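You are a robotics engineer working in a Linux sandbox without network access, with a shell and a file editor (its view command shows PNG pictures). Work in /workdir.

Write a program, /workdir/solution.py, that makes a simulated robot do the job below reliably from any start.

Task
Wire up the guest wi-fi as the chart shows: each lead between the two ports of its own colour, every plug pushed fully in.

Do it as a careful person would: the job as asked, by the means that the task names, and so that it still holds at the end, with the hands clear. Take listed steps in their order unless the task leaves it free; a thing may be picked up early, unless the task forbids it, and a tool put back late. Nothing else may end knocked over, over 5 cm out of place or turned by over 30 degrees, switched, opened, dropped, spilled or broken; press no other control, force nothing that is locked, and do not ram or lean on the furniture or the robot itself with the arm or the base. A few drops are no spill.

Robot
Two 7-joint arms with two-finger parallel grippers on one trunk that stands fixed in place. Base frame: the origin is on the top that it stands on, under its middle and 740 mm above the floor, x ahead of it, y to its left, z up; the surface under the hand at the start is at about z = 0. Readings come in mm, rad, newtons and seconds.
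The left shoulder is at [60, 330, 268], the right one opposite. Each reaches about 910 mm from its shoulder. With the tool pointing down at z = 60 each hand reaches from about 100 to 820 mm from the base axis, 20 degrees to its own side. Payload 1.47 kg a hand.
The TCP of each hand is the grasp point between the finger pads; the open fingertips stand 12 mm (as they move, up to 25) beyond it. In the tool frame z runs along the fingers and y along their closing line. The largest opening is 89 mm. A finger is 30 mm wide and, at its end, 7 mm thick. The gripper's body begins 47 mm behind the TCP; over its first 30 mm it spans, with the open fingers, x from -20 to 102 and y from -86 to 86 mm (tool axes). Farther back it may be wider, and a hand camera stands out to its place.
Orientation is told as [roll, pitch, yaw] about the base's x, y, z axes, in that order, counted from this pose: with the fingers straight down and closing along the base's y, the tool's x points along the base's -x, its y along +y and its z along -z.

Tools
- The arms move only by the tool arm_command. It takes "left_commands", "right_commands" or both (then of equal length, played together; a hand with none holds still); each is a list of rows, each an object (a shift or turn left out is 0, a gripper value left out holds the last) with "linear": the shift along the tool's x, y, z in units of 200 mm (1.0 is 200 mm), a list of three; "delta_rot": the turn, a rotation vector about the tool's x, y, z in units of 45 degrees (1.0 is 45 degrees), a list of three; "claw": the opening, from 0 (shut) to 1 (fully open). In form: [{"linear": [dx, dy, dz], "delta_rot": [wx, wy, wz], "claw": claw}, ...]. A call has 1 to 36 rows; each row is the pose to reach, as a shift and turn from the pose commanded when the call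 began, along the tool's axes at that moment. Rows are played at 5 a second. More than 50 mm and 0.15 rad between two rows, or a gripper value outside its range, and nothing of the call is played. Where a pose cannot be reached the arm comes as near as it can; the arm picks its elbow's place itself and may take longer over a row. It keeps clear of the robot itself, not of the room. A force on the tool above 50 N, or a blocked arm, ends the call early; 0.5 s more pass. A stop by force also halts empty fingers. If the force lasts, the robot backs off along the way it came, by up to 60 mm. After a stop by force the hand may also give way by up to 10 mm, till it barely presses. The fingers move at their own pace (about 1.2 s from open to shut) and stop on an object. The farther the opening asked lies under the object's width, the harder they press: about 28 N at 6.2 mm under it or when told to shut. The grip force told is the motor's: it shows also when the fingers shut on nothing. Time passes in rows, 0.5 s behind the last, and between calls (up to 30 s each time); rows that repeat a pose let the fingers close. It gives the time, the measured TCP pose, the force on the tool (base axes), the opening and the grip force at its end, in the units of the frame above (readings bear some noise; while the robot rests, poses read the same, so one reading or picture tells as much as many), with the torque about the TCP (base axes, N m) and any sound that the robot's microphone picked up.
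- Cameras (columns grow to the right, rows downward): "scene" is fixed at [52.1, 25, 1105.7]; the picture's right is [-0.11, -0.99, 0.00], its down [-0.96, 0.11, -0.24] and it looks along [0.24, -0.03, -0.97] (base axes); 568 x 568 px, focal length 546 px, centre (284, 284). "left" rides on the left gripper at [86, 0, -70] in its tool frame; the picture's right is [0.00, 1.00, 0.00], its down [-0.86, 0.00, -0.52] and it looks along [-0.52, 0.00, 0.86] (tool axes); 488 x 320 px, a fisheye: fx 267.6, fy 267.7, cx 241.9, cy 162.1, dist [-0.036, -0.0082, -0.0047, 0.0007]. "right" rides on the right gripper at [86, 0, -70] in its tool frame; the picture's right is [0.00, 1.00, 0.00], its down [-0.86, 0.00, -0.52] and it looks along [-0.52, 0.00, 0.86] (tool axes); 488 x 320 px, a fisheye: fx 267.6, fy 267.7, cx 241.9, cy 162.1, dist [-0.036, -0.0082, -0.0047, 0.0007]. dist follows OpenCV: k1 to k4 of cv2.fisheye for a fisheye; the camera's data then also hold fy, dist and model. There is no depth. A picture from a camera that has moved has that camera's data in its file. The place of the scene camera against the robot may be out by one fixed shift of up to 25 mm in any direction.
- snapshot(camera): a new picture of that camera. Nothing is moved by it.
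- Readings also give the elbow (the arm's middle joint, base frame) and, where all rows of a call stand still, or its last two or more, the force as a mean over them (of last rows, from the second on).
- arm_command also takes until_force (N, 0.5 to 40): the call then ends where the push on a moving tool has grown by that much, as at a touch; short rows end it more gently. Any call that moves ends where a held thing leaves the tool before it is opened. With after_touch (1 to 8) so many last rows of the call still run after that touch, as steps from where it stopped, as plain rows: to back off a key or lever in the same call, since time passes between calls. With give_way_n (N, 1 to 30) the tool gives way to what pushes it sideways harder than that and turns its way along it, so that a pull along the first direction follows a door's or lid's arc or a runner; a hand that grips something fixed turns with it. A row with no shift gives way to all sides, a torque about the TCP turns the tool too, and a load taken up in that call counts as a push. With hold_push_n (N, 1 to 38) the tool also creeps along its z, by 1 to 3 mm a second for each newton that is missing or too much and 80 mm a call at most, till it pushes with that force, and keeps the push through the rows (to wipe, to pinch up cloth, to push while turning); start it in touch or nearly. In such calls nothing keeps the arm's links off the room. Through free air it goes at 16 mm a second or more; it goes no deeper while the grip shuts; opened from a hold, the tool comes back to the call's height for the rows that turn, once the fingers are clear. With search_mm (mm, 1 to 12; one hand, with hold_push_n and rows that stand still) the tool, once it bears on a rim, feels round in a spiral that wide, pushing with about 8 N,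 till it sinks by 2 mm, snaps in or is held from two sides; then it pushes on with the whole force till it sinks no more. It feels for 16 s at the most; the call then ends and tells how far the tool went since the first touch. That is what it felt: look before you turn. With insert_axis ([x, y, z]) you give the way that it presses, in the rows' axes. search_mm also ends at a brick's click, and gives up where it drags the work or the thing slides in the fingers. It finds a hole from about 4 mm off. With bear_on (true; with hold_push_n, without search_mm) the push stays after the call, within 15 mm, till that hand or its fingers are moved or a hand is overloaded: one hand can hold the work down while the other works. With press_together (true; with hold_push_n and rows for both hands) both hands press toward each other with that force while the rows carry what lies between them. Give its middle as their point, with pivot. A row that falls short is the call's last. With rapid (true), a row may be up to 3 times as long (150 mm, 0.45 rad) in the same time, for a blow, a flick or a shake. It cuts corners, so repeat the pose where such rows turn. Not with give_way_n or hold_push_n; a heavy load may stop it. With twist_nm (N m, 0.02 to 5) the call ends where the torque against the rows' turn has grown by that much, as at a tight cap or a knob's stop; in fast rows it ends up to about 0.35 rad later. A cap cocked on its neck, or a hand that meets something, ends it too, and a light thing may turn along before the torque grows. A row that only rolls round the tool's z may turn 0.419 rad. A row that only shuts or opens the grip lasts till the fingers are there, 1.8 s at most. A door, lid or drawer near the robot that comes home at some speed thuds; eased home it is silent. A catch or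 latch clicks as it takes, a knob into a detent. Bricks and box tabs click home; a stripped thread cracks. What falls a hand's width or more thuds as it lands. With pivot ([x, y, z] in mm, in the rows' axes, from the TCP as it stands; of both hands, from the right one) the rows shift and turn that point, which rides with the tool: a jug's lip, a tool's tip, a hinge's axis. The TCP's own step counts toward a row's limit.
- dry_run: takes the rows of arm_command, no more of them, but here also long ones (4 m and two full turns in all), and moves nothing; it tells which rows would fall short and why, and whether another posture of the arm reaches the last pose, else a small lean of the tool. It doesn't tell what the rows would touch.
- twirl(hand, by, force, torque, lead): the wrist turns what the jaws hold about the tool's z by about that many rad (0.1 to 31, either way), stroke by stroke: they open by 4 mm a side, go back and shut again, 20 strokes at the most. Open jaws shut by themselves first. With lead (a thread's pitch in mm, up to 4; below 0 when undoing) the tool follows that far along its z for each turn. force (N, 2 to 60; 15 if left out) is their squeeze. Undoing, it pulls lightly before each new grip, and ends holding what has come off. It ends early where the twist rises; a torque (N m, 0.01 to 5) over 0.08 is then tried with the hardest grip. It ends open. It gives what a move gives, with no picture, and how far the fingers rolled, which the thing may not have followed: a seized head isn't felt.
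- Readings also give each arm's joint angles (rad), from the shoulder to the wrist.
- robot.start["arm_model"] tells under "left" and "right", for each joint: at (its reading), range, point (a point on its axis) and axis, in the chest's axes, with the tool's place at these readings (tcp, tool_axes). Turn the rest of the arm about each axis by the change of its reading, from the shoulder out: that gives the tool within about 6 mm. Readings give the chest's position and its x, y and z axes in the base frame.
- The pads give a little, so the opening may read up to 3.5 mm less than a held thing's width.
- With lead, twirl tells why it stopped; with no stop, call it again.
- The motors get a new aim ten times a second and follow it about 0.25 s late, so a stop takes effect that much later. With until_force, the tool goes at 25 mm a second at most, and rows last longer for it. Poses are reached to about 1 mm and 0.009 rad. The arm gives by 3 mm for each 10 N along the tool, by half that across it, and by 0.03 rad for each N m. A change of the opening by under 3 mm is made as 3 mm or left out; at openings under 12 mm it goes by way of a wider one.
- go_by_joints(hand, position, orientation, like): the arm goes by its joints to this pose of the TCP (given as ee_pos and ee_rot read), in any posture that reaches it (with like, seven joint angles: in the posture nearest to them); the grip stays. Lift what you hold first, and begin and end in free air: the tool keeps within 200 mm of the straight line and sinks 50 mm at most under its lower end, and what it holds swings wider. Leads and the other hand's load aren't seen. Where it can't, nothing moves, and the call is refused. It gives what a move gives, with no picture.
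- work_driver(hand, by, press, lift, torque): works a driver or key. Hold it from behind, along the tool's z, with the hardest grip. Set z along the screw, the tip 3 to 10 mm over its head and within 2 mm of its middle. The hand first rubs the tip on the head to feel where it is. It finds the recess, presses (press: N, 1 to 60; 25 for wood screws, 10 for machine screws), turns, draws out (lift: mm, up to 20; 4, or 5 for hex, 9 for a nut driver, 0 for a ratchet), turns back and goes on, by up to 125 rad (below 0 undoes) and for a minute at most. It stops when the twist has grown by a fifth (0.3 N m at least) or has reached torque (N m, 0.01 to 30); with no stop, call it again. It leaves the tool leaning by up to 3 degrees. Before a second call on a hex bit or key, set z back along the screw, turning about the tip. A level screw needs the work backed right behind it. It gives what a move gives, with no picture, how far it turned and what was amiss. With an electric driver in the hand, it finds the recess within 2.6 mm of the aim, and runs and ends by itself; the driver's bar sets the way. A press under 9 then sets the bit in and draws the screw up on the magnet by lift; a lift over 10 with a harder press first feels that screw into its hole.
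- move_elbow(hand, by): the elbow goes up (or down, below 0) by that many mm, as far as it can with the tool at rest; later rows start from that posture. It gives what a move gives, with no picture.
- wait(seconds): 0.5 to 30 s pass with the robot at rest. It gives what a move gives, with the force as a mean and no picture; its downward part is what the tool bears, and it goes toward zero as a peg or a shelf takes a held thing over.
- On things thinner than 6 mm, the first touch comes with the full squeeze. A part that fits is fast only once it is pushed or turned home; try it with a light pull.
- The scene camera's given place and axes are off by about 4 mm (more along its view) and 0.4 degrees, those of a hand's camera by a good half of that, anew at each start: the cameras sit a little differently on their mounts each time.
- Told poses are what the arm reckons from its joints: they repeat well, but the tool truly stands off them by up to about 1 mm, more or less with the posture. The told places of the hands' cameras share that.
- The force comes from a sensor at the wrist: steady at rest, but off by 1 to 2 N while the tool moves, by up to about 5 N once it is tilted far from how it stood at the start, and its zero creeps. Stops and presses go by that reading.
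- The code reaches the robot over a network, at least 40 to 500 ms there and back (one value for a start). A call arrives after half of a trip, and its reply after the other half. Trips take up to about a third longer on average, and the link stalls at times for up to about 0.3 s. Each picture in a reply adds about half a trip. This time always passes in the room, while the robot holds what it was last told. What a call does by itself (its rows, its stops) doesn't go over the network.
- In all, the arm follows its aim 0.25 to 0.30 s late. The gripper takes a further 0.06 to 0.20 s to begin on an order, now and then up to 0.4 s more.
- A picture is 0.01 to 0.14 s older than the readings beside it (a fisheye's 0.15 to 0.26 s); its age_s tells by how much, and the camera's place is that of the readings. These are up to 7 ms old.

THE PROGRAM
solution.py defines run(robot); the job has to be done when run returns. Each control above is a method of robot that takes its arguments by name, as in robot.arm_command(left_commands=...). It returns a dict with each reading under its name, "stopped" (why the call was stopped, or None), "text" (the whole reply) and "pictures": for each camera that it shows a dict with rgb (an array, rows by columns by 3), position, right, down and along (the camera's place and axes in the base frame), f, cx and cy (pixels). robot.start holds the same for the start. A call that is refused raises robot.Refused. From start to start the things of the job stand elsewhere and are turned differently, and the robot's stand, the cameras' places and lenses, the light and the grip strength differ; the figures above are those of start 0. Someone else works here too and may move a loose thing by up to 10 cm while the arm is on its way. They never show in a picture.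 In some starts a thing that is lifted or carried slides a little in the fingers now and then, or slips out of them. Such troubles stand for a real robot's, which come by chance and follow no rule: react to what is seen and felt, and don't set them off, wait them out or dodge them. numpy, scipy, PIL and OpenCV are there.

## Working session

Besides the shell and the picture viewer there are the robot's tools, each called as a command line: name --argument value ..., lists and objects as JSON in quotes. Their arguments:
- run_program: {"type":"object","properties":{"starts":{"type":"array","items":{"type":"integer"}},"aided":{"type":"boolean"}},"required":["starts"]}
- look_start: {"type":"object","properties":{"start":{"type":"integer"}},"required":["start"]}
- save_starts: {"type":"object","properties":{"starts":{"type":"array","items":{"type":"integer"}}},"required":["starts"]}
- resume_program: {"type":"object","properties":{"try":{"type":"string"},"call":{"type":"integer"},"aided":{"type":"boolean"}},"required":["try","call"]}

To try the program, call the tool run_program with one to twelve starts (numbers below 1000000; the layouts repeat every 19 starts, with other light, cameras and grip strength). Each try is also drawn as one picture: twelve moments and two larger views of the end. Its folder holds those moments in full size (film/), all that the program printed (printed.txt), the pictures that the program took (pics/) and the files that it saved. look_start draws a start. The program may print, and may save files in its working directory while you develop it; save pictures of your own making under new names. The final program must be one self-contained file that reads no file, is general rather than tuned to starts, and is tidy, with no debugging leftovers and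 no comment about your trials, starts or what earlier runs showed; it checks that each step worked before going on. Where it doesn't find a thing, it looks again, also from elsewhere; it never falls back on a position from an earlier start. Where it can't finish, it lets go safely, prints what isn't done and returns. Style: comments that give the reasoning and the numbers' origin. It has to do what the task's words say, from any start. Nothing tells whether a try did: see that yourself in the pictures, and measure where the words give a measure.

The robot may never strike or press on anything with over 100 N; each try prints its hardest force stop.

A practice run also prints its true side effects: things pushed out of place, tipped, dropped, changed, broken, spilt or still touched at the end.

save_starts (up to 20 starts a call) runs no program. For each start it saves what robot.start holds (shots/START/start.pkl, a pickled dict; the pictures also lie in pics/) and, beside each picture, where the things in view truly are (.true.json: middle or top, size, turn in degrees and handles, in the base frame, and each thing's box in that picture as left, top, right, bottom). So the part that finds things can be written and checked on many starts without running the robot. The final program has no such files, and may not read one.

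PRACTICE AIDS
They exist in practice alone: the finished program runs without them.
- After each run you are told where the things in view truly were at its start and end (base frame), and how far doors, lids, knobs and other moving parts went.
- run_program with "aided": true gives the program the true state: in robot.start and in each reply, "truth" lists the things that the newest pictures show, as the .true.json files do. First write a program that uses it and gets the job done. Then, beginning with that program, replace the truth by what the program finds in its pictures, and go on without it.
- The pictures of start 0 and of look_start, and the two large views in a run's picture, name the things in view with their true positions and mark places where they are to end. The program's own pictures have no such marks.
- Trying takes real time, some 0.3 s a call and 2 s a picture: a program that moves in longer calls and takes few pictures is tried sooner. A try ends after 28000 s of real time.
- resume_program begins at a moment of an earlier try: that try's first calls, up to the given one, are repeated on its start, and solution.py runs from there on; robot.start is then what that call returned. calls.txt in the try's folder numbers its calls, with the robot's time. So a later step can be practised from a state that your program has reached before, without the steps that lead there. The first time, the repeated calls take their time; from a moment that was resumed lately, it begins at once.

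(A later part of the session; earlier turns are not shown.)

run_program --starts '[57000,57001,57002,57003,57004,57005]' --aided false

```text
start 57000: the program ran to its end; ended at 487 s after 266 calls; force stops 0; side effects: none; picture: runs/018_start57000/film.png
truly, at the start (base frame, mm): green lead middle [206.0, 345.0, 3.0]; green plug middle [282.0, 431.0, 7.0], turned -73.0 degrees; green plug middle [318.0, 316.0, 7.0], turned -73.0 degrees; yellow lead middle [198.0, 171.0, 3.0]; yellow plug middle [281.0, 251.0, 7.0], turned -77.0 degrees; yellow plug middle [307.0, 133.0, 7.0], turned -77.0 degrees; blue lead middle [249.0, -83.0, 4.0]; blue plug middle [355.0, -17.0, 7.0], turned -92.0 degrees; blue plug middle [349.0, -157.0, 7.0], turned -92.0 degrees; red lead middle [238.0, -118.0, 3.0]; red plug middle [361.0, -55.0, 6.0], turned -96.0 degrees; red plug middle [333.0, -211.0, 6.0], turned -98.0 degrees; white lead middle [257.0, -410.0, 3.0]; white plug middle [364.0, -357.0, 5.0], turned -96.0 degrees; white plug middle [350.0, -486.0, 5.0], turned -96.0 degrees
truly, at the end (base frame, mm): green lead middle [311.0, 331.0, 31.0]; green plug middle [408.0, 380.0, 50.0], turned -91.0 degrees; green plug middle [408.0, 280.0, 50.0], turned -90.0 degrees; yellow lead middle [311.0, 150.0, 30.0]; yellow plug middle [408.0, 200.0, 50.0], turned -90.0 degrees; yellow plug middle [408.0, 100.0, 50.0], turned -90.0 degrees; blue lead middle [309.0, -55.0, 28.0]; blue plug middle [408.0, 25.0, 50.0], turned -89.0 degrees; blue plug middle [408.0, -135.0, 50.0], turned -91.0 degrees; red lead middle [315.0, -169.0, 25.0]; red plug middle [407.0, -45.0, 50.0], turned -90.0 degrees; red plug middle [406.0, -295.0, 49.0], turned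 -90.0 degrees; white lead middle [313.0, -285.0, 29.0]; white plug middle [406.0, -195.0, 50.0], turned -89.0 degrees; white plug middle [406.0, -375.0, 50.0], turned -90.0 degrees
All five leads are plugged in.

start 57001: the program ran to its end; ended at 620 s after 336 calls; force stops 0; side effects: none; picture: runs/018_start57001/film.png
truly, at the start (base frame, mm): green lead middle [222.0, 155.0, 3.0]; green plug middle [315.0, 222.0, 7.0], turned -85.0 degrees; green plug middle [325.0, 103.0, 7.0], turned -85.0 degrees; yellow lead middle [198.0, 104.0, 4.0]; yellow plug middle [308.0, 140.0, 7.0], turned -103.0 degrees; yellow plug middle [280.0, 24.0, 7.0], turned -104.0 degrees; blue lead middle [249.0, -138.0, 3.0]; blue plug middle [300.0, -23.0, 7.0], turned -58.0 degrees; blue plug middle [374.0, -142.0, 7.0], turned -58.0 degrees; red lead middle [158.0, -185.0, 3.0]; red plug middle [272.0, -113.0, 6.0], turned -94.0 degrees; red plug middle [260.0, -273.0, 6.0], turned -94.0 degrees; white lead middle [154.0, -495.0, 3.0]; white plug middle [242.0, -414.0, 5.0], turned -80.0 degrees; white plug middle [265.0, -542.0, 5.0], turned -80.0 degrees
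truly, at the end (base frame, mm): green lead middle [310.0, 229.0, 37.0]; green plug middle [408.0, 280.0, 50.0], turned -90.0 degrees; green plug middle [408.0, 180.0, 50.0], turned -89.0 degrees; yellow lead middle [311.0, 50.0, 32.0]; yellow plug middle [408.0, 100.0, 50.0], turned -90.0 degrees; yellow plug middle [408.0, 0.0, 50.0], turned -90.0 degrees; blue lead middle [310.0, -155.0, 27.0]; blue plug middle [408.0, -75.0, 50.0], turned -91.0 degrees; blue plug middle [408.0, -235.0, 50.0], turned -90.0 degrees; red lead middle [313.0, -269.0, 31.0]; red plug middle [407.0, -145.0, 50.0], turned -90.0 degrees; red plug middle [407.0, -395.0, 50.0], turned -90.0 degrees; white lead middle [312.0, -384.0, 31.0]; white plug middle [406.0, -295.0, 50.0], turned -90.0 degrees; white plug middle [406.0, -475.0, 50.0], turned -90.0 degrees
green plug: it would not go into the green network port at y = 279
All five leads are plugged in.

start 57002: the program ran to its end; ended at 619 s after 307 calls; force stops 0; side effects: none; picture: runs/018_start57002/film.png
truly, at the start (base frame, mm): green lead middle [204.0, 529.0, 3.0]; green plug middle [319.0, 524.0, 7.0], turned -124.0 degrees; green plug middle [252.0, 424.0, 7.0], turned -124.0 degrees; yellow lead middle [224.0, 332.0, 3.0]; yellow plug middle [340.0, 330.0, 7.0], turned -122.0 degrees; yellow plug middle [276.0, 229.0, 7.0], turned -122.0 degrees; blue lead middle [203.0, 105.0, 3.0]; blue plug middle [292.0, 184.0, 7.0], turned -81.0 degrees; blue plug middle [319.0, 64.0, 7.0], turned -79.0 degrees; red lead middle [195.0, -36.0, 3.0]; red plug middle [330.0, -15.0, 6.0], turned -117.0 degrees; red plug middle [254.0, -156.0, 6.0], turned -117.0 degrees; white lead middle [145.0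, -138.0, 4.0]; white plug middle [258.0, -97.0, 5.0], turned -102.0 degrees; white plug middle [230.0, -224.0, 5.0], turned -103.0 degrees
truly, at the end (base frame, mm): green lead middle [311.0, 432.0, 31.0]; green plug middle [408.0, 480.0, 50.0], turned -91.0 degrees; green plug middle [408.0, 380.0, 50.0], turned -90.0 degrees; yellow lead middle [311.0, 251.0, 31.0]; yellow plug middle [408.0, 300.0, 50.0], turned -91.0 degrees; yellow plug middle [408.0, 200.0, 50.0], turned -90.0 degrees; blue lead middle [309.0, 45.0, 29.0]; blue plug middle [408.0, 125.0, 50.0], turned -90.0 degrees; blue plug middle [408.0, -35.0, 50.0], turned -91.0 degrees; red lead middle [315.0, -69.0, 26.0]; red plug middle [407.0, 55.0, 50.0], turned -90.0 degrees; red plug middle [407.0, -195.0, 50.0], turned -90.0 degrees; white lead middle [313.0, -184.0, 30.0]; white plug middle [406.0, -95.0, 50.0], turned -90.0 degrees; white plug middle [406.0, -275.0, 50.0], turned -90.0 degrees
All five leads are plugged in.

start 57003: the program ran to its end; ended at 680 s after 323 calls; force stops 0; side effects: none; picture: runs/018_start57003/film.png
truly, at the start (base frame, mm): green lead middle [128.0, 126.0, 3.0]; green plug middle [222.0, 191.0, 7.0], turned -86.0 degrees; green plug middle [230.0, 72.0, 7.0], turned -86.0 degrees; yellow lead middle [260.0, 44.0, 4.0]; yellow plug middle [373.0, 42.0, 7.0], turned -120.0 degrees; yellow plug middle [313.0, -62.0, 7.0], turned -120.0 degrees; blue lead middle [240.0, -73.0, 3.0]; blue plug middle [353.0, -19.0, 7.0], turned -98.0 degrees; blue plug middle [332.0, -157.0, 7.0], turned -98.0 degrees; red lead middle [253.0, -283.0, 3.0]; red plug middle [357.0, -196.0, 6.0], turned -86.0 degrees; red plug middle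 [367.0, -356.0, 6.0], turned -86.0 degrees; white lead middle [215.0, -516.0, 3.0]; white plug middle [301.0, -433.0, 5.0], turned -79.0 degrees; white plug middle [327.0, -560.0, 5.0], turned -79.0 degrees
truly, at the end (base frame, mm): green lead middle [311.0, 230.0, 31.0]; green plug middle [408.0, 280.0, 50.0], turned -90.0 degrees; green plug middle [408.0, 180.0, 50.0], turned -89.0 degrees; yellow lead middle [310.0, 57.0, 31.0]; yellow plug middle [408.0, 100.0, 50.0], turned -91.0 degrees; yellow plug middle [408.0, 0.0, 50.0], turned -90.0 degrees; blue lead middle [310.0, -155.0, 24.0]; blue plug middle [408.0, -75.0, 50.0], turned -90.0 degrees; blue plug middle [408.0, -235.0, 50.0], turned -91.0 degrees; red lead middle [314.0, -269.0, 29.0]; red plug middle [407.0, -145.0, 50.0], turned -90.0 degrees; red plug middle [407.0, -395.0, 50.0], turned -91.0 degrees; white lead middle [312.0, -385.0, 32.0]; white plug middle [406.0, -295.0, 50.0], turned -89.0 degrees; white plug middle [406.0, -475.0, 50.0], turned -90.0 degrees
All five leads are plugged in.

start 57004: the program ran to its end; ended at 654 s after 322 calls; force stops 0; side effects: none; picture: runs/018_start57004/film.png
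truly, at the start (base frame, mm): green lead middle [258.0, 230.0, 3.0]; green plug middle [340.0, 310.0, 7.0], turned -77.0 degrees; green plug middle [368.0, 194.0, 7.0], turned -77.0 degrees; yellow lead middle [192.0, 193.0, 4.0]; yellow plug middle [288.0, 257.0, 7.0], turned -88.0 degrees; yellow plug middle [293.0, 137.0, 7.0], turned -87.0 degrees; blue lead middle [253.0, 74.0, 7.0]; blue plug middle [365.0, 136.0, 7.0], turned -97.0 degrees; blue plug middle [348.0, -3.0, 7.0], turned -97.0 degrees; red lead middle [154.0, -57.0, 3.0]; red plug middle [270.0, 13.0, 6.0], turned -95.0 degrees; red plug middle [255.0, -147.0, 6.0], turned -95.0 degrees; white lead middle [253.0, -303.0, 3.0]; white plug middle [373.0, -310.0, 5.0], turned -126.0 degrees; white plug middle [297.0, -415.0, 5.0], turned -126.0 degrees
truly, at the end (base frame, mm): green lead middle [312.0, 331.0, 30.0]; green plug middle [408.0, 380.0, 50.0], turned -90.0 degrees; green plug middle [408.0, 280.0, 50.0], turned -90.0 degrees; yellow lead middle [311.0, 150.0, 32.0]; yellow plug middle [408.0, 200.0, 50.0], turned -90.0 degrees; yellow plug middle [408.0, 100.0, 50.0], turned -89.0 degrees; blue lead middle [309.0, -58.0, 32.0]; blue plug middle [408.0, 25.0, 50.0], turned -90.0 degrees; blue plug middle [408.0, -135.0, 50.0], turned -90.0 degrees; red lead middle [314.0, -169.0, 29.0]; red plug middle [407.0, -45.0, 50.0], turned -90.0 degrees; red plug middle [407.0, -295.0, 50.0], turned -91.0 degrees; white lead middle [313.0, -285.0, 28.0]; white plug middle [406.0, -195.0, 50.0], turned -90.0 degrees; white plug middle [406.0, -375.0, 50.0], turned -90.0 degrees
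All five leads are plugged in.

start 57005: the program ran to its end; ended at 470 s after 271 calls; force stops 0; side effects: none; picture: runs/018_start57005/film.png
truly, at the start (base frame, mm): green lead middle [249.0, 302.0, 3.0]; green plug middle [311.0, 399.0, 7.0], turned -64.0 degrees; green plug middle [363.0, 291.0, 7.0], turned -64.0 degrees; yellow lead middle [198.0, 145.0, 3.0]; yellow plug middle [312.0, 160.0, 7.0], turned -114.0 degrees; yellow plug middle [263.0, 50.0, 7.0], turned -114.0 degrees; blue lead middle [255.0, -5.0, 7.0]; blue plug middle [346.0, 77.0, 7.0], turned -80.0 degrees; blue plug middle [370.0, -61.0, 7.0], turned -80.0 degrees; red lead middle [201.0, -73.0, 3.0]; red plug middle [321.0, -11.0, 6.0], turned -99.0 degrees; red plug middle [297.0, -169.0, 6.0], turned -99.0 degrees; white lead middle [236.0, -333.0, 3.0]; white plug middle [290.0, -226.0, 5.0], turned -59.0 degrees; white plug middle [357.0, -337.0, 5.0], turned -59.0 degrees
truly, at the end (base frame, mm): green lead middle [311.0, 330.0, 30.0]; green plug middle [408.0, 380.0, 50.0], turned -90.0 degrees; green plug middle [408.0, 280.0, 50.0], turned -90.0 degrees; yellow lead middle [311.0, 150.0, 30.0]; yellow plug middle [408.0, 200.0, 50.0], turned -90.0 degrees; yellow plug middle [408.0, 100.0, 50.0], turned -90.0 degrees; blue lead middle [308.0, -50.0, 32.0]; blue plug middle [408.0, 25.0, 50.0], turned -90.0 degrees; blue plug middle [408.0, -135.0, 50.0], turned -91.0 degrees; red lead middle [314.0, -170.0, 27.0]; red plug middle [406.0, -45.0, 49.0], turned -90.0 degrees; red plug middle [406.0, -295.0, 49.0], turned -90.0 degrees; white lead middle [314.0, -285.0, 27.0]; white plug middle [406.0, -195.0, 50.0], turned -89.0 degrees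; white plug middle [406.0, -375.0, 50.0], turned -90.0 degrees
All five leads are plugged in.
```

```bash
cd /workdir; sed -n 420,980p solution.py
```

```text
        inside = (edge_u > 1) & (edge_v > 1) & (edge_u + 0.7 * edge_v > 32)   # corners are black
        tip = self.project(self.fingertips())
        gap = self.project(self.fingertips(-15.0, -8.0))[:, 0]
        below = v > tip[:, 1].min() - 3
        return inside & (~below | ((u > gap.min()) & (u < gap.max()) & (v < rows - 45)))

    def sees_table(self, points):
        """Which points on the table are shown steeply enough to judge what lies there."""
        offset = points - self.place()[0]
        return self.shows(points) & (np.hypot(offset[..., 0], offset[..., 1]) < -1.4 * offset[..., 2])

    def fingertips(self, along=15.0, across=0.0, up=0.0):
        """The outer corners of the fingers' ends, or points offset from them."""
        local = np.array([(along, side * (self.opening / 2 + FINGER + across), reach(self.opening) - up)
                          for side in (-1, 1)])
        return self.tool[0] + local @ self.tool[1].T

    def finger_marks(self):
        """Where the fingertips' corners are in the picture, as (point, pixel) pairs."""
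        # Measured in the hand cameras, the outline ends 0.55 mm farther out and 0.9 mm
        # higher than the finger's nominal size says, as the pad stops short of the tip.
        corners = np.array([self.fingertips(along, across, up) for along in (15.0, -15.0)
                            for across in (0.55, -FINGER) for up in (0.9, 15.0)])
        shade, marks = np.minimum(self.value, 0.6), []
        for finger in np.swapaxes(corners, 0, 1):
            outline = self.project(finger)
            u, v = np.round(outline[0]).astype(int)
            half, room, fine = 9, 18, 8
            drawn = np.full(((2 * half + 1) * fine,) * 2, 255, np.uint8)
            hull = cv2.convexHull(np.round((outline - (u - half, v - half) + 0.5) * fine - 0.5).astype(np.int32))
            cv2.fillConvexPoly(drawn, hull, 0)
            template = cv2.resize(blur(drawn.astype(np.float32), 0.7 * fine), None,
                                  fx=1 / fine, fy=1 / fine, interpolation=cv2.INTER_AREA)
            score, offset = best_match(cv2.getRectSubPix(shade, (2 * (half + room) + 1,) * 2,
                                                         (float(u), float(v))), template)
            if score > 0.93:
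                marks.append((finger[0], outline[0] + offset))
        return marks

# ----------------------------------------------------------------------------- ports

PORT_HEIGHT = 50.0            # rough, for the first search; the survey then measures it
PLATE = (27.5, 22.0)          # the coloured plate round each port, width by height
HOLES = {"network": (13.0, 9.3), "barrel": (6.7, 6.7), "usb-a": (13.5, 6.0), "usb-c": (10.0, 4.0)}
KINDS = {"green": ["network"], "yellow": ["network"], "blue": ["network"], "red": ["barrel"],
         "white": ["usb-a", "usb-c"]}


def plate_template(kind, half_width, half_height, step):
    """A bright plate with its dark hole, on a dark ground."""
    y, z, _ = np.abs(np.moveaxis(grid(np.zeros(3), *np.eye(3)[:2], half_width, half_height, step), -1, 0))
    width, height = HOLES[kind]
    past_hole = np.hypot(y, z) - width / 2 if kind == "barrel" else np.maximum(y - width / 2, z - height / 2)
    within = np.minimum(PLATE[0] / 2 - y, PLATE[1] / 2 - z)
    return ramp(np.minimum(past_hole, within), -0.9, 0.9)


class Port:
    def __init__(self, colour, kind, point):
        self.colour, self.kind, self.point = colour, kind, point
        self.sightings = []     # (view, pixel of the hole's middle)
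        self.filled = False

    def __str__(self):
        return "%s %s port at y = %.0f" % (self.colour, self.kind, self.point[1])


def scan_for_plates(view, colour, depths, yaw):
    """Likely plates of one colour as (score, point), in upright planes at these distances."""
    step, ahead, across = 1.5, heading(yaw), heading(yaw + np.pi / 2)
    template = plate_template(KINDS[colour][0], 18.0, 12.0, step)
    ring = template / template.sum()
    image = view.maps[colour] * (1.0 if colour == "white" else view.value)
    scores, middles = [], []
    for depth in depths:
        points = grid(depth * ahead + PORT_HEIGHT * UP, across, UP, 700.0, 12.0, step)
        strip = view.sample(image, points)
        middle = points[len(points) // 2, template.shape[1] // 2:-(template.shape[1] // 2)]
        vivid = cv2.matchTemplate(strip, ring, cv2.TM_CCORR)[0] > 0.25
        scores.append(cv2.matchTemplate(strip, template, cv2.TM_CCOEFF_NORMED)[0] * vivid * view.shows(middle))
        middles.append(middle)
    scores, middles = np.concatenate(scores), np.concatenate(middles)
    return strongest([(scores[k], middles[k]) for k in np.flatnonzero(scores > 0.55)], 30.0)


def strongest(candidates, apart):
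    """Candidates (score, point, ...) by falling score, without those near a better one."""
    kept = []
    for candidate in sorted(candidates, key=lambda c: -c[0]):
        if all(np.linalg.norm(candidate[1] - other[1]) > apart for other in kept):
            kept.append(candidate)
    return kept


def face_line(points):
    """Distance and yaw of the upright plane that most of these points lie in."""
    points = np.array(points)
    slopes = [(a[0] - b[0]) / (a[1] - b[1]) for a in points for b in points if a[1] - b[1] > 60.0]
    yaw = -np.arctan(np.median(slopes)) if slopes else 0.0
    return np.median(points @ heading(yaw)), yaw


def find_row(views):
    """Distance and yaw of the boxes' fronts, from the coloured plates; None if too few show."""
    plates = [plate for colour in HUES for plate in strongest(
        [plate for view in views for plate in scan_for_plates(view, colour, np.arange(330, 560, 3.0), 0.0)],
        30.0)[:2]]
    return face_line([point for _, point in plates]) if len(plates) >= 3 else None


def find_ports(views, depth, yaw):
    """Up to two ports of each colour. Looking only along the row leaves out chart and lettering."""
    return [Port(colour, KINDS[colour][0], point) for colour in COLOURS for _, point in strongest(
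        [plate for view in views for plate in scan_for_plates(view, colour, depth + np.arange(-8, 9, 2.0), yaw)],
        30.0)[:2]]


def sight_hole(view, port, yaw, kind, room=7.0, half_width=12.0, half_height=9.5):
    """Match the inside of a port's plate: (score, point of the hole's middle on the face)."""
    step, across = 0.25, heading(yaw + np.pi / 2)
    patch = view.sample(view.value, grid(port.point, across, UP, half_width + room, half_height + room, step))
    score, offset = best_match(patch, plate_template(kind, half_width, half_height, step))
    return score, port.point + step * (offset[0] * across + offset[1] * UP)


def measure_ports(ports, views, arms):
    """Fit the ports' places and the cameras' seats on their mounts to all sightings at once.

    The fingertips, whose place on the tool is known, tie each camera to its hand.
    """
    _, yaw = face_line([port.point for port in ports])
    for port in ports:
        near = [view for view in views
                if view.shows(grid(port.point, heading(yaw + np.pi / 2), UP, 14.0, 14.0, 14.0)).all()
                and np.linalg.norm(port.point - view.place()[0]) < 330.0]
        matches = {kind: [sight_hole(view, port, yaw, kind) for view in near] for kind in KINDS[port.colour]}
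        port.kind = max(matches, key=lambda kind: sum(score for score, _ in matches[kind]))
        port.sightings = [(view, view.project(point))
                          for view, (score, point) in zip(near, matches[port.kind]) if score > 0.7]
    marks = [(view, *mark) for view in views for mark in view.finger_marks()]
    rough = np.array([port.point for port in ports])

    def misfit(unknown):
        mounts = dict(zip(arms, unknown[:12].reshape(2, 6)))
        points = unknown[12:].reshape(-1, 3)
        # Each term is scaled by its likely error: 0.4 mm for a told pose, 0.8 px for a
        # fingertip, 1.5 to 3 mm and 0.003 rad for a mount, 15 mm for the rough places.
        terms = [(view.project(point, mounts[view.arm]) - pixel) / view.picture["f"]
                 * np.linalg.norm(point - view.picture["position"]) / 0.4
                 for port, point in zip(ports, points) for view, pixel in port.sightings]
        terms += [(view.project(point, mounts[view.arm]) - pixel) / 0.8 for view, point, pixel in marks]
        terms += [mount / (1.5, 1.5, 3.0, 0.003, 0.003, 0.003) for mount in mounts.values()]
        # The boxes stand in one row with their ports at one height.
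        line = np.polyval(np.polyfit(points[:, 1], points[:, 0], 1), points[:, 1])
        return np.concatenate([*terms, points[:, 0] - line, points[:, 2] - points[:, 2].mean(),
                               (points - rough).ravel() / 15.0])

    # False matches are weighed down from round to round.
    fit, weights = np.concatenate([*(arm.mount for arm in arms), rough.ravel()]), 1.0
    for _ in range(4):
        fit = least_squares(lambda unknown: weights * misfit(unknown), fit, x_scale="jac", max_nfev=3).x
        weights = 1.0 / np.sqrt(1.0 + (misfit(fit) / 2.5) ** 4)
    for arm, mount in zip(arms, fit[:12].reshape(2, 6)):
        arm.mount = mount
    for port, point in zip(ports, fit[12:].reshape(-1, 3)):
        port.point = point

# ----------------------------------------------------------------------------- plugs

# Width, height and length of a plug's body and the length of its metal tip, in mm.
Size = namedtuple("Size", "width height length tip")
SIZES = {"network": Size(15.0, 13.0, 25.0, 14.0), "barrel": Size(12.0, 12.0, 25.0, 11.0),
         "usb-a": Size(17.0, 10.0, 25.0, 10.0), "usb-c": Size(13.0, 9.0, 23.0, 7.5)}
NECK = 6.0        # width of the sleeve that leads from the body to the cord
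HIDDEN = 0.45     # what a piece of outline counts where another lead lies over it
CHAMFER = 2.0     # the body's edges are rounded, so its outline lies this far under its top


class Plug:
    """A plug lying on the table: `point` is under the middle of its body's front face."""

    def __init__(self, colour, kind, point, yaw, score, view):
        self.colour, self.kind, self.size = colour, kind, SIZES[kind]
        self.point, self.yaw, self.score, self.view = point, yaw, score, view
        self.middle = self.at(-self.size.length / 2)

    def at(self, ahead, left=0.0, up=0.0):
        """Points given in the plug's own axes."""
        ahead, left, up = (np.asarray(v)[..., None] for v in (ahead, left, up))
        return self.point + ahead * heading(self.yaw) + left * heading(self.yaw + np.pi / 2) + up * UP

    def places(self, points):
        """Points as seen from above in the plug's own axes: (ahead, left)."""
        return (points - self.point) @ np.stack([heading(self.yaw), heading(self.yaw + np.pi / 2)], 1)

    def covers(self, points, rear, front):
        """Which points fall, in the plug's picture, on its own stretch from `rear` to `front`."""
        hit = False
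        for height in (0.0, self.size.height):
            ahead, left = np.moveaxis(self.places(self.view.along_sight(points, height)), -1, 0)
            hit |= (np.abs(left) < self.size.width / 2 + 1.5) & (ahead > rear) & (ahead < front)
        return hit

    def shown_in(self, view):
        return view.sees_table(self.at([0, 0, -25, -25, -40], [-10, 10, -10, 10, 0], 7.0)).all()


def outline_score(view, colour, size, places, gap, base=0.0):
    """How well a plug's outline fits the picture at each place (x, y of its middle, yaw).

    Pairs of points `gap` inside and outside the outline are compared. Sharp edges count
    and slow changes do not, so a white plug is found in the hand's shadow as well.
    """
    width, length = size.width / 2, size.length / 2
    edges = [(a, side * width, 0, side) for side in (-1, 1) for a in np.linspace(2 - length, length - 2, 6)]
    edges += [(length, b * (width - 1.5), 1, 0) for b in (-1, -0.8, 0.8, 1)]
    edges += [(-length, b * (width - 1.0), -1, 0) for b in (-1, 1)]
    # The neck and the cord tell the rear from the front.
    edges += [(-length - back, side * half, 0, side) for side in (-1, 1)
              for back, half in ((5, 3.3), (10, 2.6), (15, 2.0), (20, 2.0))]
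    edges = np.array(edges)
    spin = np.exp(1j * places[:, 2:])
    spot = (places[:, :1] + 1j * places[:, 1:2]) + spin * (edges[:, 0] + 1j * edges[:, 1])
    normal = spin * (edges[:, 2] + 1j * edges[:, 3])
    body = edges[:, 0] >= -length
    top = np.where(body, size.height - CHAMFER, size.height / 2) + np.zeros(spot.shape)
    # A side that faces the camera is seen down to the table.
    facing = body & (((complex(*view.place()[0][:2]) - spot) * normal.conj()).real > 0)
    inner = spot - np.where(body, gap, np.abs(edges[:, 1])) * normal
    core = spot - np.where(body, width, np.abs(edges[:, 1])) * normal
    outer = spot + np.where(body, gap, gap + 1.0) * normal
    points = np.concatenate([np.stack([flat.real, flat.imag, base + height], -1)
                             for flat, height in ((inner, top), (core, top), (outer, top * ~facing))])
    level, foreign = (view.sample(image, points).reshape(3, -1, len(edges)) for image in
                      (view.grey if colour == "white" else view.maps[colour], view.foreign[colour]))
    if colour == "white":
        # White plastic is at least 1.25 times as bright as the table beside it.
        inside = np.minimum(level[0], np.where(foreign[1] > 0.3, level[0], level[1]))
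        contrast = np.where(foreign[2] > 0.5, HIDDEN, np.tanh((inside - level[2]) / 0.22))
    else:
        foreign = foreign * (1 - level)
        contrast = np.minimum(level[0], level[1] + foreign[1]) - level[2]
    # A cord hides a third of the outline at most; what hides more is another plug.
    neutral = HIDDEN * ramp(foreign[0].mean(1, keepdims=True), 0.5, 0.33)
    contrast = contrast + foreign[0] * (neutral - contrast)
    parts = np.stack([part.mean(1) for part in np.split(contrast, [6, 12, 16, 18], axis=1)])
    # Sides, front, rear and neck; the weakest count again, since a bare cord lacks only a front.
    score = (0.18, 0.18, 0.14, 0.06, 0.18) @ parts + (0.19, 0.07) @ np.sort(parts[[0, 1, 2, 4]], axis=0)[:2]
    # With its neck hidden a plug fits either way round; then it more likely faces the boxes.
    return score + 0.15 * np.minimum(np.cos(places[:, 2]), 0.0)


def fit_plug(view, colour, kind, middle):
    """The best fitting plug of this kind near a point, from coarse to fine."""
    size = SIZES[kind]
    pixel = np.linalg.norm(middle - view.place()[0]) / view.picture["f"]
    best = np.array([*middle[:2], 0.0])
    for span, swing, turns, gap in ((6.0, np.pi, 31, 2.5), (2.4, 0.15, 7, 1.5), (0.9, 0.05, 7, 1.0)):
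        shifts = np.linspace(-span, span, 7)
        places = best + np.stack(np.meshgrid(shifts, shifts, np.linspace(-swing, swing, turns)), -1).reshape(-1, 3)
        scores = outline_score(view, colour, size, places, max(gap, 1.7 * pixel))
        best = places[np.argmax(scores)]
        if scores.max() < 0.3:
            break
< truncated lines 265-297 >
...mple(view.grey, points), 0, 255).astype(np.uint8)
            bright = level.astype(int) - cv2.medianBlur(level, 17) > 11     # by a fifth
            found |= bright & (view.sample(view.foreign[colour], points) < 0.2)
        else:
            found |= view.sample(view.maps[colour], points) > 0.5
    return found & view.shows(points)


def surroundings(plug, lying, hanging, drape):
    """Places (ahead, left) in the plug's axes where cords lie beside it, lie on it, and hang.

    One picture has no depth, so each colour is looked for at the height where its lead
    should be: on the table, or at the height `drape` gives for a lead that is plugged in.
    """
    view, size = plug.view, plug.size
    ahead, left = np.meshgrid(np.arange(-70.0, 31.0), np.arange(-40.0, 41.0))
    table = plug.at(ahead, left, 3.0)
    beside = cords(view, table, lying) & ~plug.covers(table, -90.0, size.tip + 3.0)
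    top = plug.at(ahead, left, size.height + 2.0)
    upon = cords(view, top, set(lying) - {plug.colour, "white"})
    if plug.colour != "white" and "white" in lying:
        # A white cord shows as a gap in the body's own colour.
        gap = view.sample(view.maps[plug.colour] + view.foreign[plug.colour], top) < 0.2
        upon |= gap & (ahead < -4) & (ahead > 2 - size.length)
    upon &= (np.abs(left) < size.width / 2 - 3.5) & (ahead > -size.length - 6) & (ahead < size.tip)
    air = plug.at(ahead, left, drape(table))
    above = cords(view, air, set(hanging) - {plug.colour, "white"})
    if plug.colour != "white" and "white" in hanging:
        # The plug's metal tip is as bright as a white cord.
        above |= cords(view, air, ["white"]) & ~plug.covers(air, -3.0, size.tip + 3.0)
    return [np.stack([ahead[where], left[where]], 1) for where in (beside, upon, above)]


def seating(view, port, yaw):
    """How well a plug's outline fits in front of a port, and how far it stands out (mm)."""
    size, gaps = SIZES[port.kind], np.arange(-4.0, 10.0, 0.5)
    middles = grid(port.point - size.length / 2 * heading(yaw), heading(yaw + np.pi / 2), UP, 1.5, 0.0, 0.75)
    middles = (middles - gaps[:, None, None] * heading(yaw)).reshape(-1, 3)
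    places = np.column_stack([middles[:, :2], np.full(len(middles), yaw)])
    scores = outline_score(view, port.colour, size, places, 1.2, port.point[2] - size.height / 2)
    scores = scores.reshape(len(gaps), -1).max(1)
    return scores.max(), gaps[np.argmax(scores)]

# ----------------------------------------------------------------------------- grasps

TRAVEL = 95.0         # TCP height at which fingers and a held plug clear the plugs already in
HOVER = 70.0          # from this far back along the tool the camera sees round the plug
# With the fingers' middle this far behind the plug's front, 6 mm of the body stay free
# of the 30 mm wide fingers, so the plug may creep in them and still go home.
PUSH_GRIP = 21.0
CORD_GRIP = 46.0      # on the neck and cord behind the body, for a plug that is hemmed in
DEEP, SHALLOW = 1.3, 4.8      # fingertips just over the table, or just over a 4 mm cord on it


class Grasp:
    """A way to take a lying plug by its sides.

    `back` is how far behind the plug's front the fingertips' middle comes, `floor` how high
    over the table, `spare` how much wider than the plug they open. `lean` tips the wrist
    toward the plug's front, which reaches plugs close to the robot. With `skew` the hand
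    is turned against the plug, which the closing fingers then turn into line. `flip` puts
    the camera on the front's side. Only an upright grasp at PUSH_GRIP serves to plug in.
    """

    def __init__(self, plug, back, floor, spare, lean, skew, flip):
        self.plug, self.back, self.floor, self.lean, self.skew, self.flip = plug, back, floor, lean, skew, flip
        self.yaw = plug.yaw + skew
        self.width = NECK if back == CORD_GRIP else plug.size.width
        self.opening = max(self.width, 10.0) + spare + 36.0 * abs(np.tan(skew))
        self.style = (back, floor, lean, skew, flip)
        self.can_push = back == PUSH_GRIP and not lean
        self.pose = place, tool = self.pose_for(plug.at(-back) + back * heading(self.yaw), self.yaw)
        # The plug has to show past the fingertips, so a grip farther back starts higher. Where
        # the lean makes the camera's view flatter, it is steep enough only from straight above.
        away = UP if tool[2, 0] < -0.01 else -tool[:, 2]
        self.hover = place + (HOVER + max(0.0, back - PUSH_GRIP) + 60.0 * max(0.0, -tool[2, 0])) * away, tool
        self.cost, self.covered = 0.0, False

    def pose_for(self, point, yaw):
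        """The tool's pose when the plug's front stands over `point` at this yaw."""
        tool = attitude(yaw + np.pi, -self.lean) if self.flip else attitude(yaw, self.lean)
        tips = point - self.back * heading(yaw) + (self.floor + 15.0 * abs(np.sin(self.lean))) * UP
        return tips - reach(self.width) * tool[:, 2], tool

    def hull(self, goal):
        """Points all over fingers, knuckles and the gripper's underside at a pose."""
        half = self.opening / 2
        slices = ((25.0, -15, 15, half + FINGER), (3.0, -15, 15, half + 13.0), (-15.0, -19, 19, half + 28.0),
                  (-47.0, -20, 35, half + 45.0), (-47.0, 35, 102, 30.0), (-110.0, -45, 102, 45.0))
        local = [(x, y, z) for z, front, rear, out in slices
                 for x in np.linspace(front, rear, 4) for y in np.linspace(-out, out, 9)]
        return goal[0] + np.array(local) @ goal[1].T

    def from_grip(self, places):
        """Places (ahead, left) in the plug's axes, as seen from the grip in the hand's."""
        return (places + (self.back, 0.0)) @ turn((0.0, 0.0, self.skew))[:2, :2]

    def under_fingers(self, places, margin):
        return (np.abs(places) < (15.0 + margin, self.opening / 2 + FINGER + margin)).all(1)

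    def judge(self, *obstacles):
        """Add to the cost what lies in the fingers' way, and note if lifting would hook a cord."""
        def share(hits):
            return min(np.count_nonzero(hits) / 15, 1.0)    # 15 square mm are surely a cord

        beside, upon, above, bodies = map(self.from_grip, obstacles)
        shallow = self.floor == SHALLOW
        # A hanging cord slips aside from one fingertip, but both together would drag it down.
        pressed = [share(self.under_fingers(above, 1.0) & (side * above[:, 1] > self.opening / 2 - 1.0))
                   for side in (-1, 1)]
        self.cost += (2.0 * shallow + (1.0 if shallow else 6.0) * share(self.under_fingers(beside, 1.0))
                      + 8.0 * share(self.under_fingers(upon, 1.0)) + 1.5 * max(pressed) + 7.0 * min(pressed)
                      + 12.0 * self.under_fingers(bodies, 1.5).any())
        # A cord behind the fingers just slides off backward when the plug rises.
        ahead, left = np.concatenate([upon, above]).T
        self.covered = share((ahead > -13.0) & (ahead < self.back + self.plug.size.tip)
                             & (np.abs(left) < self.opening / 2 - 1.0)) == 1.0


# Where the fingers take hold, their lean and skew, and what such a grasp costs if nothing is in its
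# way. All but the first need a second grasp after the plug has been laid down in a better place.
STYLES = [(back, lean, 0.0, effort) for back, lean, effort in (
    (PUSH_GRIP, 0.0, 0.0), (PUSH_GRIP, 0.25, 4.2), (PUSH_GRIP, -0.15, 4.4), (PUSH_GRIP, -0.25, 4.6),
    (PUSH_GRIP, -0.35, 5.0), (8.0, -0.35, 5.2), (13.0, 0.45, 4.8), (5.0, 0.58, 5.3), (8.0, 0.7, 5.6),
    (30.0, 0.0, 5.0), (3.0, 0.0, 5.0), (-4.0, 0.0, 6.0),
    (CORD_GRIP, 0.0, 6.5), (CORD_GRIP, -0.12, 6.8), (CORD_GRIP, -0.25, 7.0))]
STYLES += [(12.0, lean, skew, 7.0 + abs(lean) + 3.0 * abs(skew))
           for lean in (0.0, 0.3, 0.5, 0.7, -0.35, -0.6) for skew in (-0.8, -0.45, 0.45, 0.8)]
STYLES += [(18.0, -0.6, 0.0, 7.0)]


def possible_grasps(plug, others, cord_places):
    """The plug's grasps, each with the opening that suits its surroundings best."""
    # Other plugs with their stiff necks are too tall to reach over.
    bodies = plug.places(np.array([other.at(ahead, left * other.size.width / 2) for other in others
                                   for ahead in np.linspace(-36, other.size.tip, 10)
                                   for left in (-1, 0, 1)]).reshape(-1, 3))
    grasps = []
    for back, lean, skew, effort in STYLES:
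        for flip, floor in product((False, True), (DEEP,) if back == CORD_GRIP or skew else (DEEP, SHALLOW)):
            options = [Grasp(plug, back, floor, spare, lean, skew, flip) for spare in (13.0, 9.0, 5.5)]
            for grasp in options:
                grasp.cost = effort + (options[0].opening - grasp.opening) / 10
                grasp.judge(*cord_places, bodies)
            grasps.append(min(options, key=lambda grasp: grasp.cost + 3.0 * grasp.covered))
    return grasps

# ----------------------------------------------------------------------------- the job

WALL_GAP = 218.0      # the side walls stand this far beyond the outermost ports
HANDS_APART = 250.0   # sideways; each gripper is 172 mm wide
ACROSS = 110.0        # how far a hand may work beyond the robot's middle
SURE = 0.62           # cords and shadows fit a plug's outline less well than this
# Millimetres that the arm gives for each newton at the tool (ahead, left, up). A push ahead
# also makes it dip, which would jam the plug if the command did not rise with it.
GIVE = np.array([[0.5, 0.0, 0.22], [0.0, 0.25, 0.0], [0.22, 0.0, 0.33]])
# Plugs need 5 to 45 N and the arm stops at 50. A plug that resists is more often wedged than
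# stiff, and from about 38 N it slides in the fingers, so the hardest push comes last.
PUSH_LIMITS = (30.0, 36.0, 46.0)

SLIDES = ((-45, 0), (-32, 35), (-32, -35), (0, 45), (0, -45), (-65, 0), (-45, 50), (-45, -50))
BLOCKED = 9.0         # cost of hanging a cord over a loose plug: more than laying that plug aside

Move = namedtuple("Move", "cost arm grasp port path plan plugs_in")


class Job:
    def __init__(self, robot):
        self.arms = [Arm(robot, "left"), Arm(robot, "right")]
        for arm in self.arms:
            # Until the ports tell more, go no farther out than now or than the shoulder needs.
            arm.wall = max(490.0, arm.outreach(arm.joints[None])[0] + 10.0)
        self.ports, self.plugs, self.views = [], [], []
        self.failures = []          # (where a plug lay, style of the grasp that failed there)
        self.laid = {colour: [] for colour in COLOURS}      # where a lead's plugs have been laid down
        self.second_thoughts = Counter()    # how often a lead was put off after a close look
        self.searches = 0

    # ---- places

    def set_row(self, depth, yaw):
        self.face, self.yaw = depth, yaw
        self.ahead, self.across = heading(yaw), heading(yaw + np.pi / 2)

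    def before_row(self, distance, sideways, height):
        return (self.face - distance) * self.ahead + sideways * self.across + height * UP

    def distance(self, points):
        return self.face - points @ self.ahead

    def empty_ports(self, colour):
        return [port for port in self.ports if port.colour == colour and not port.filled]

    def on_table(self, points):
        """Where a loose plug may lie: before the board, between the walls, off the arms' feet."""
        free = (self.distance(points) > 7.0) & (points[..., 0] > 90.0)
        for arm in self.arms:
            free &= (arm.side * points[..., 1] < arm.wall + 15.0) \
                & (np.linalg.norm((points - arm.shoulder)[..., :2], axis=-1) > 80.0)
        return free

    def clear_of_row(self, points):
        """Whether the hand's points, coming from above, miss the boxes and the plugs in them."""
        distance = self.distance(points)
        hit = (distance < 5.0) & (points[:, 2] < 88.0)
        for port in self.ports:
            if port.filled:
                hit |= (distance < 42.0) & (np.abs((points - port.point) @ self.across) < 11.0) \
                    & (points[:, 2] < port.point[2] + 10.0)
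        return not hit.any()

    def make_room(self, arm, path):
        """Send the other hand aside if this one is going to need the place."""
        other = self.arms[arm is self.arms[0]]
        needed = max(other.side * goal[0][1] for goal in [arm.aim, *path]) + HANDS_APART
        if other.side * other.aim[0][1] < needed:
            other.go(*[pose((x, other.side * max(y, needed + 5.0), 190.0), yaw)
                       for x, y in ((340, 270), (360, 200), (360, 340), (400, 270)) for yaw in (0.0, np.pi)])

    def look_from(self, arm, choices, opening=None):
        """A picture from one of these poses, or None where the arm has no room for any."""
        try:
            self.make_room(arm, choices)
            arm.go(*choices, opening=opening)
        except Trouble:
            return None
        self.views.append(arm.look())
        return self.views[-1]

    def nearer_arm(self, sideways):
        return self.arms[int(sideways < 0)]

    # ---- finding the ports

    def first_look(self):
        """Find the row of boxes from where the cameras see their fronts."""
        for places in (((340, 170, -0.3), (350, 140, -0.2), (340, 250, -0.2), (380, 130, -0.2)),
                       ((310, 140, -0.15), (330, 130, 0.0)), ((420, 140, -0.3), (440, 130, -0.2))):
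            for arm in sorted(self.arms, key=lambda arm: arm.side * arm.pose[0][1]):
                self.look_from(arm, [pose((x, arm.side * y, 190.0), 0.0, pitch) for x, y, pitch in places])
            row = find_row(self.views)
            if row:
                return self.set_row(*row)
        raise Trouble("the ports are nowhere to be seen")

    def look_at_row(self, arm, sideways, pitch, swing):
        """A close picture of the ports; the open fingers stay over the boxes' tops."""
        self.look_from(arm, [pose(self.before_row(15.0 - 65.0 * lean, sideways, 115.0), self.yaw + yaw, lean)
                             for lean, yaw in ((pitch, swing), (pitch / 2, swing), (pitch / 2, 0.0), (0.0, 0.0))],
                       FULL_OPENING)

    def survey_ports(self):
        """Measure all ten ports; varied views also calibrate the hand cameras."""
        self.first_look()
        self.list_ports()
        for arm in self.arms:
            outer = max([arm.side * port.point @ self.across - 30.0 for port in self.ports] + [200.0])
            for share, pitch, swing in ((0.0, -0.45, 0.0), (0.33, -0.1, 0.3), (0.67, -0.45, -0.2), (1.0, -0.2, 0.0)):
                self.look_at_row(arm, arm.side * (50.0 + share * (outer - 50.0)), pitch, arm.side * swing)
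            # Here the fingertips show against the light table.
            self.look_from(arm, [pose(self.before_row(100.0, arm.side * y, TRAVEL)) for y in (250, 200, 150)])
        for pitch in (-0.3, -0.1, None):
            self.list_ports()
            measure_ports(self.ports, self.views, self.arms)
            self.set_row(*face_line([port.point for port in self.ports]))
```

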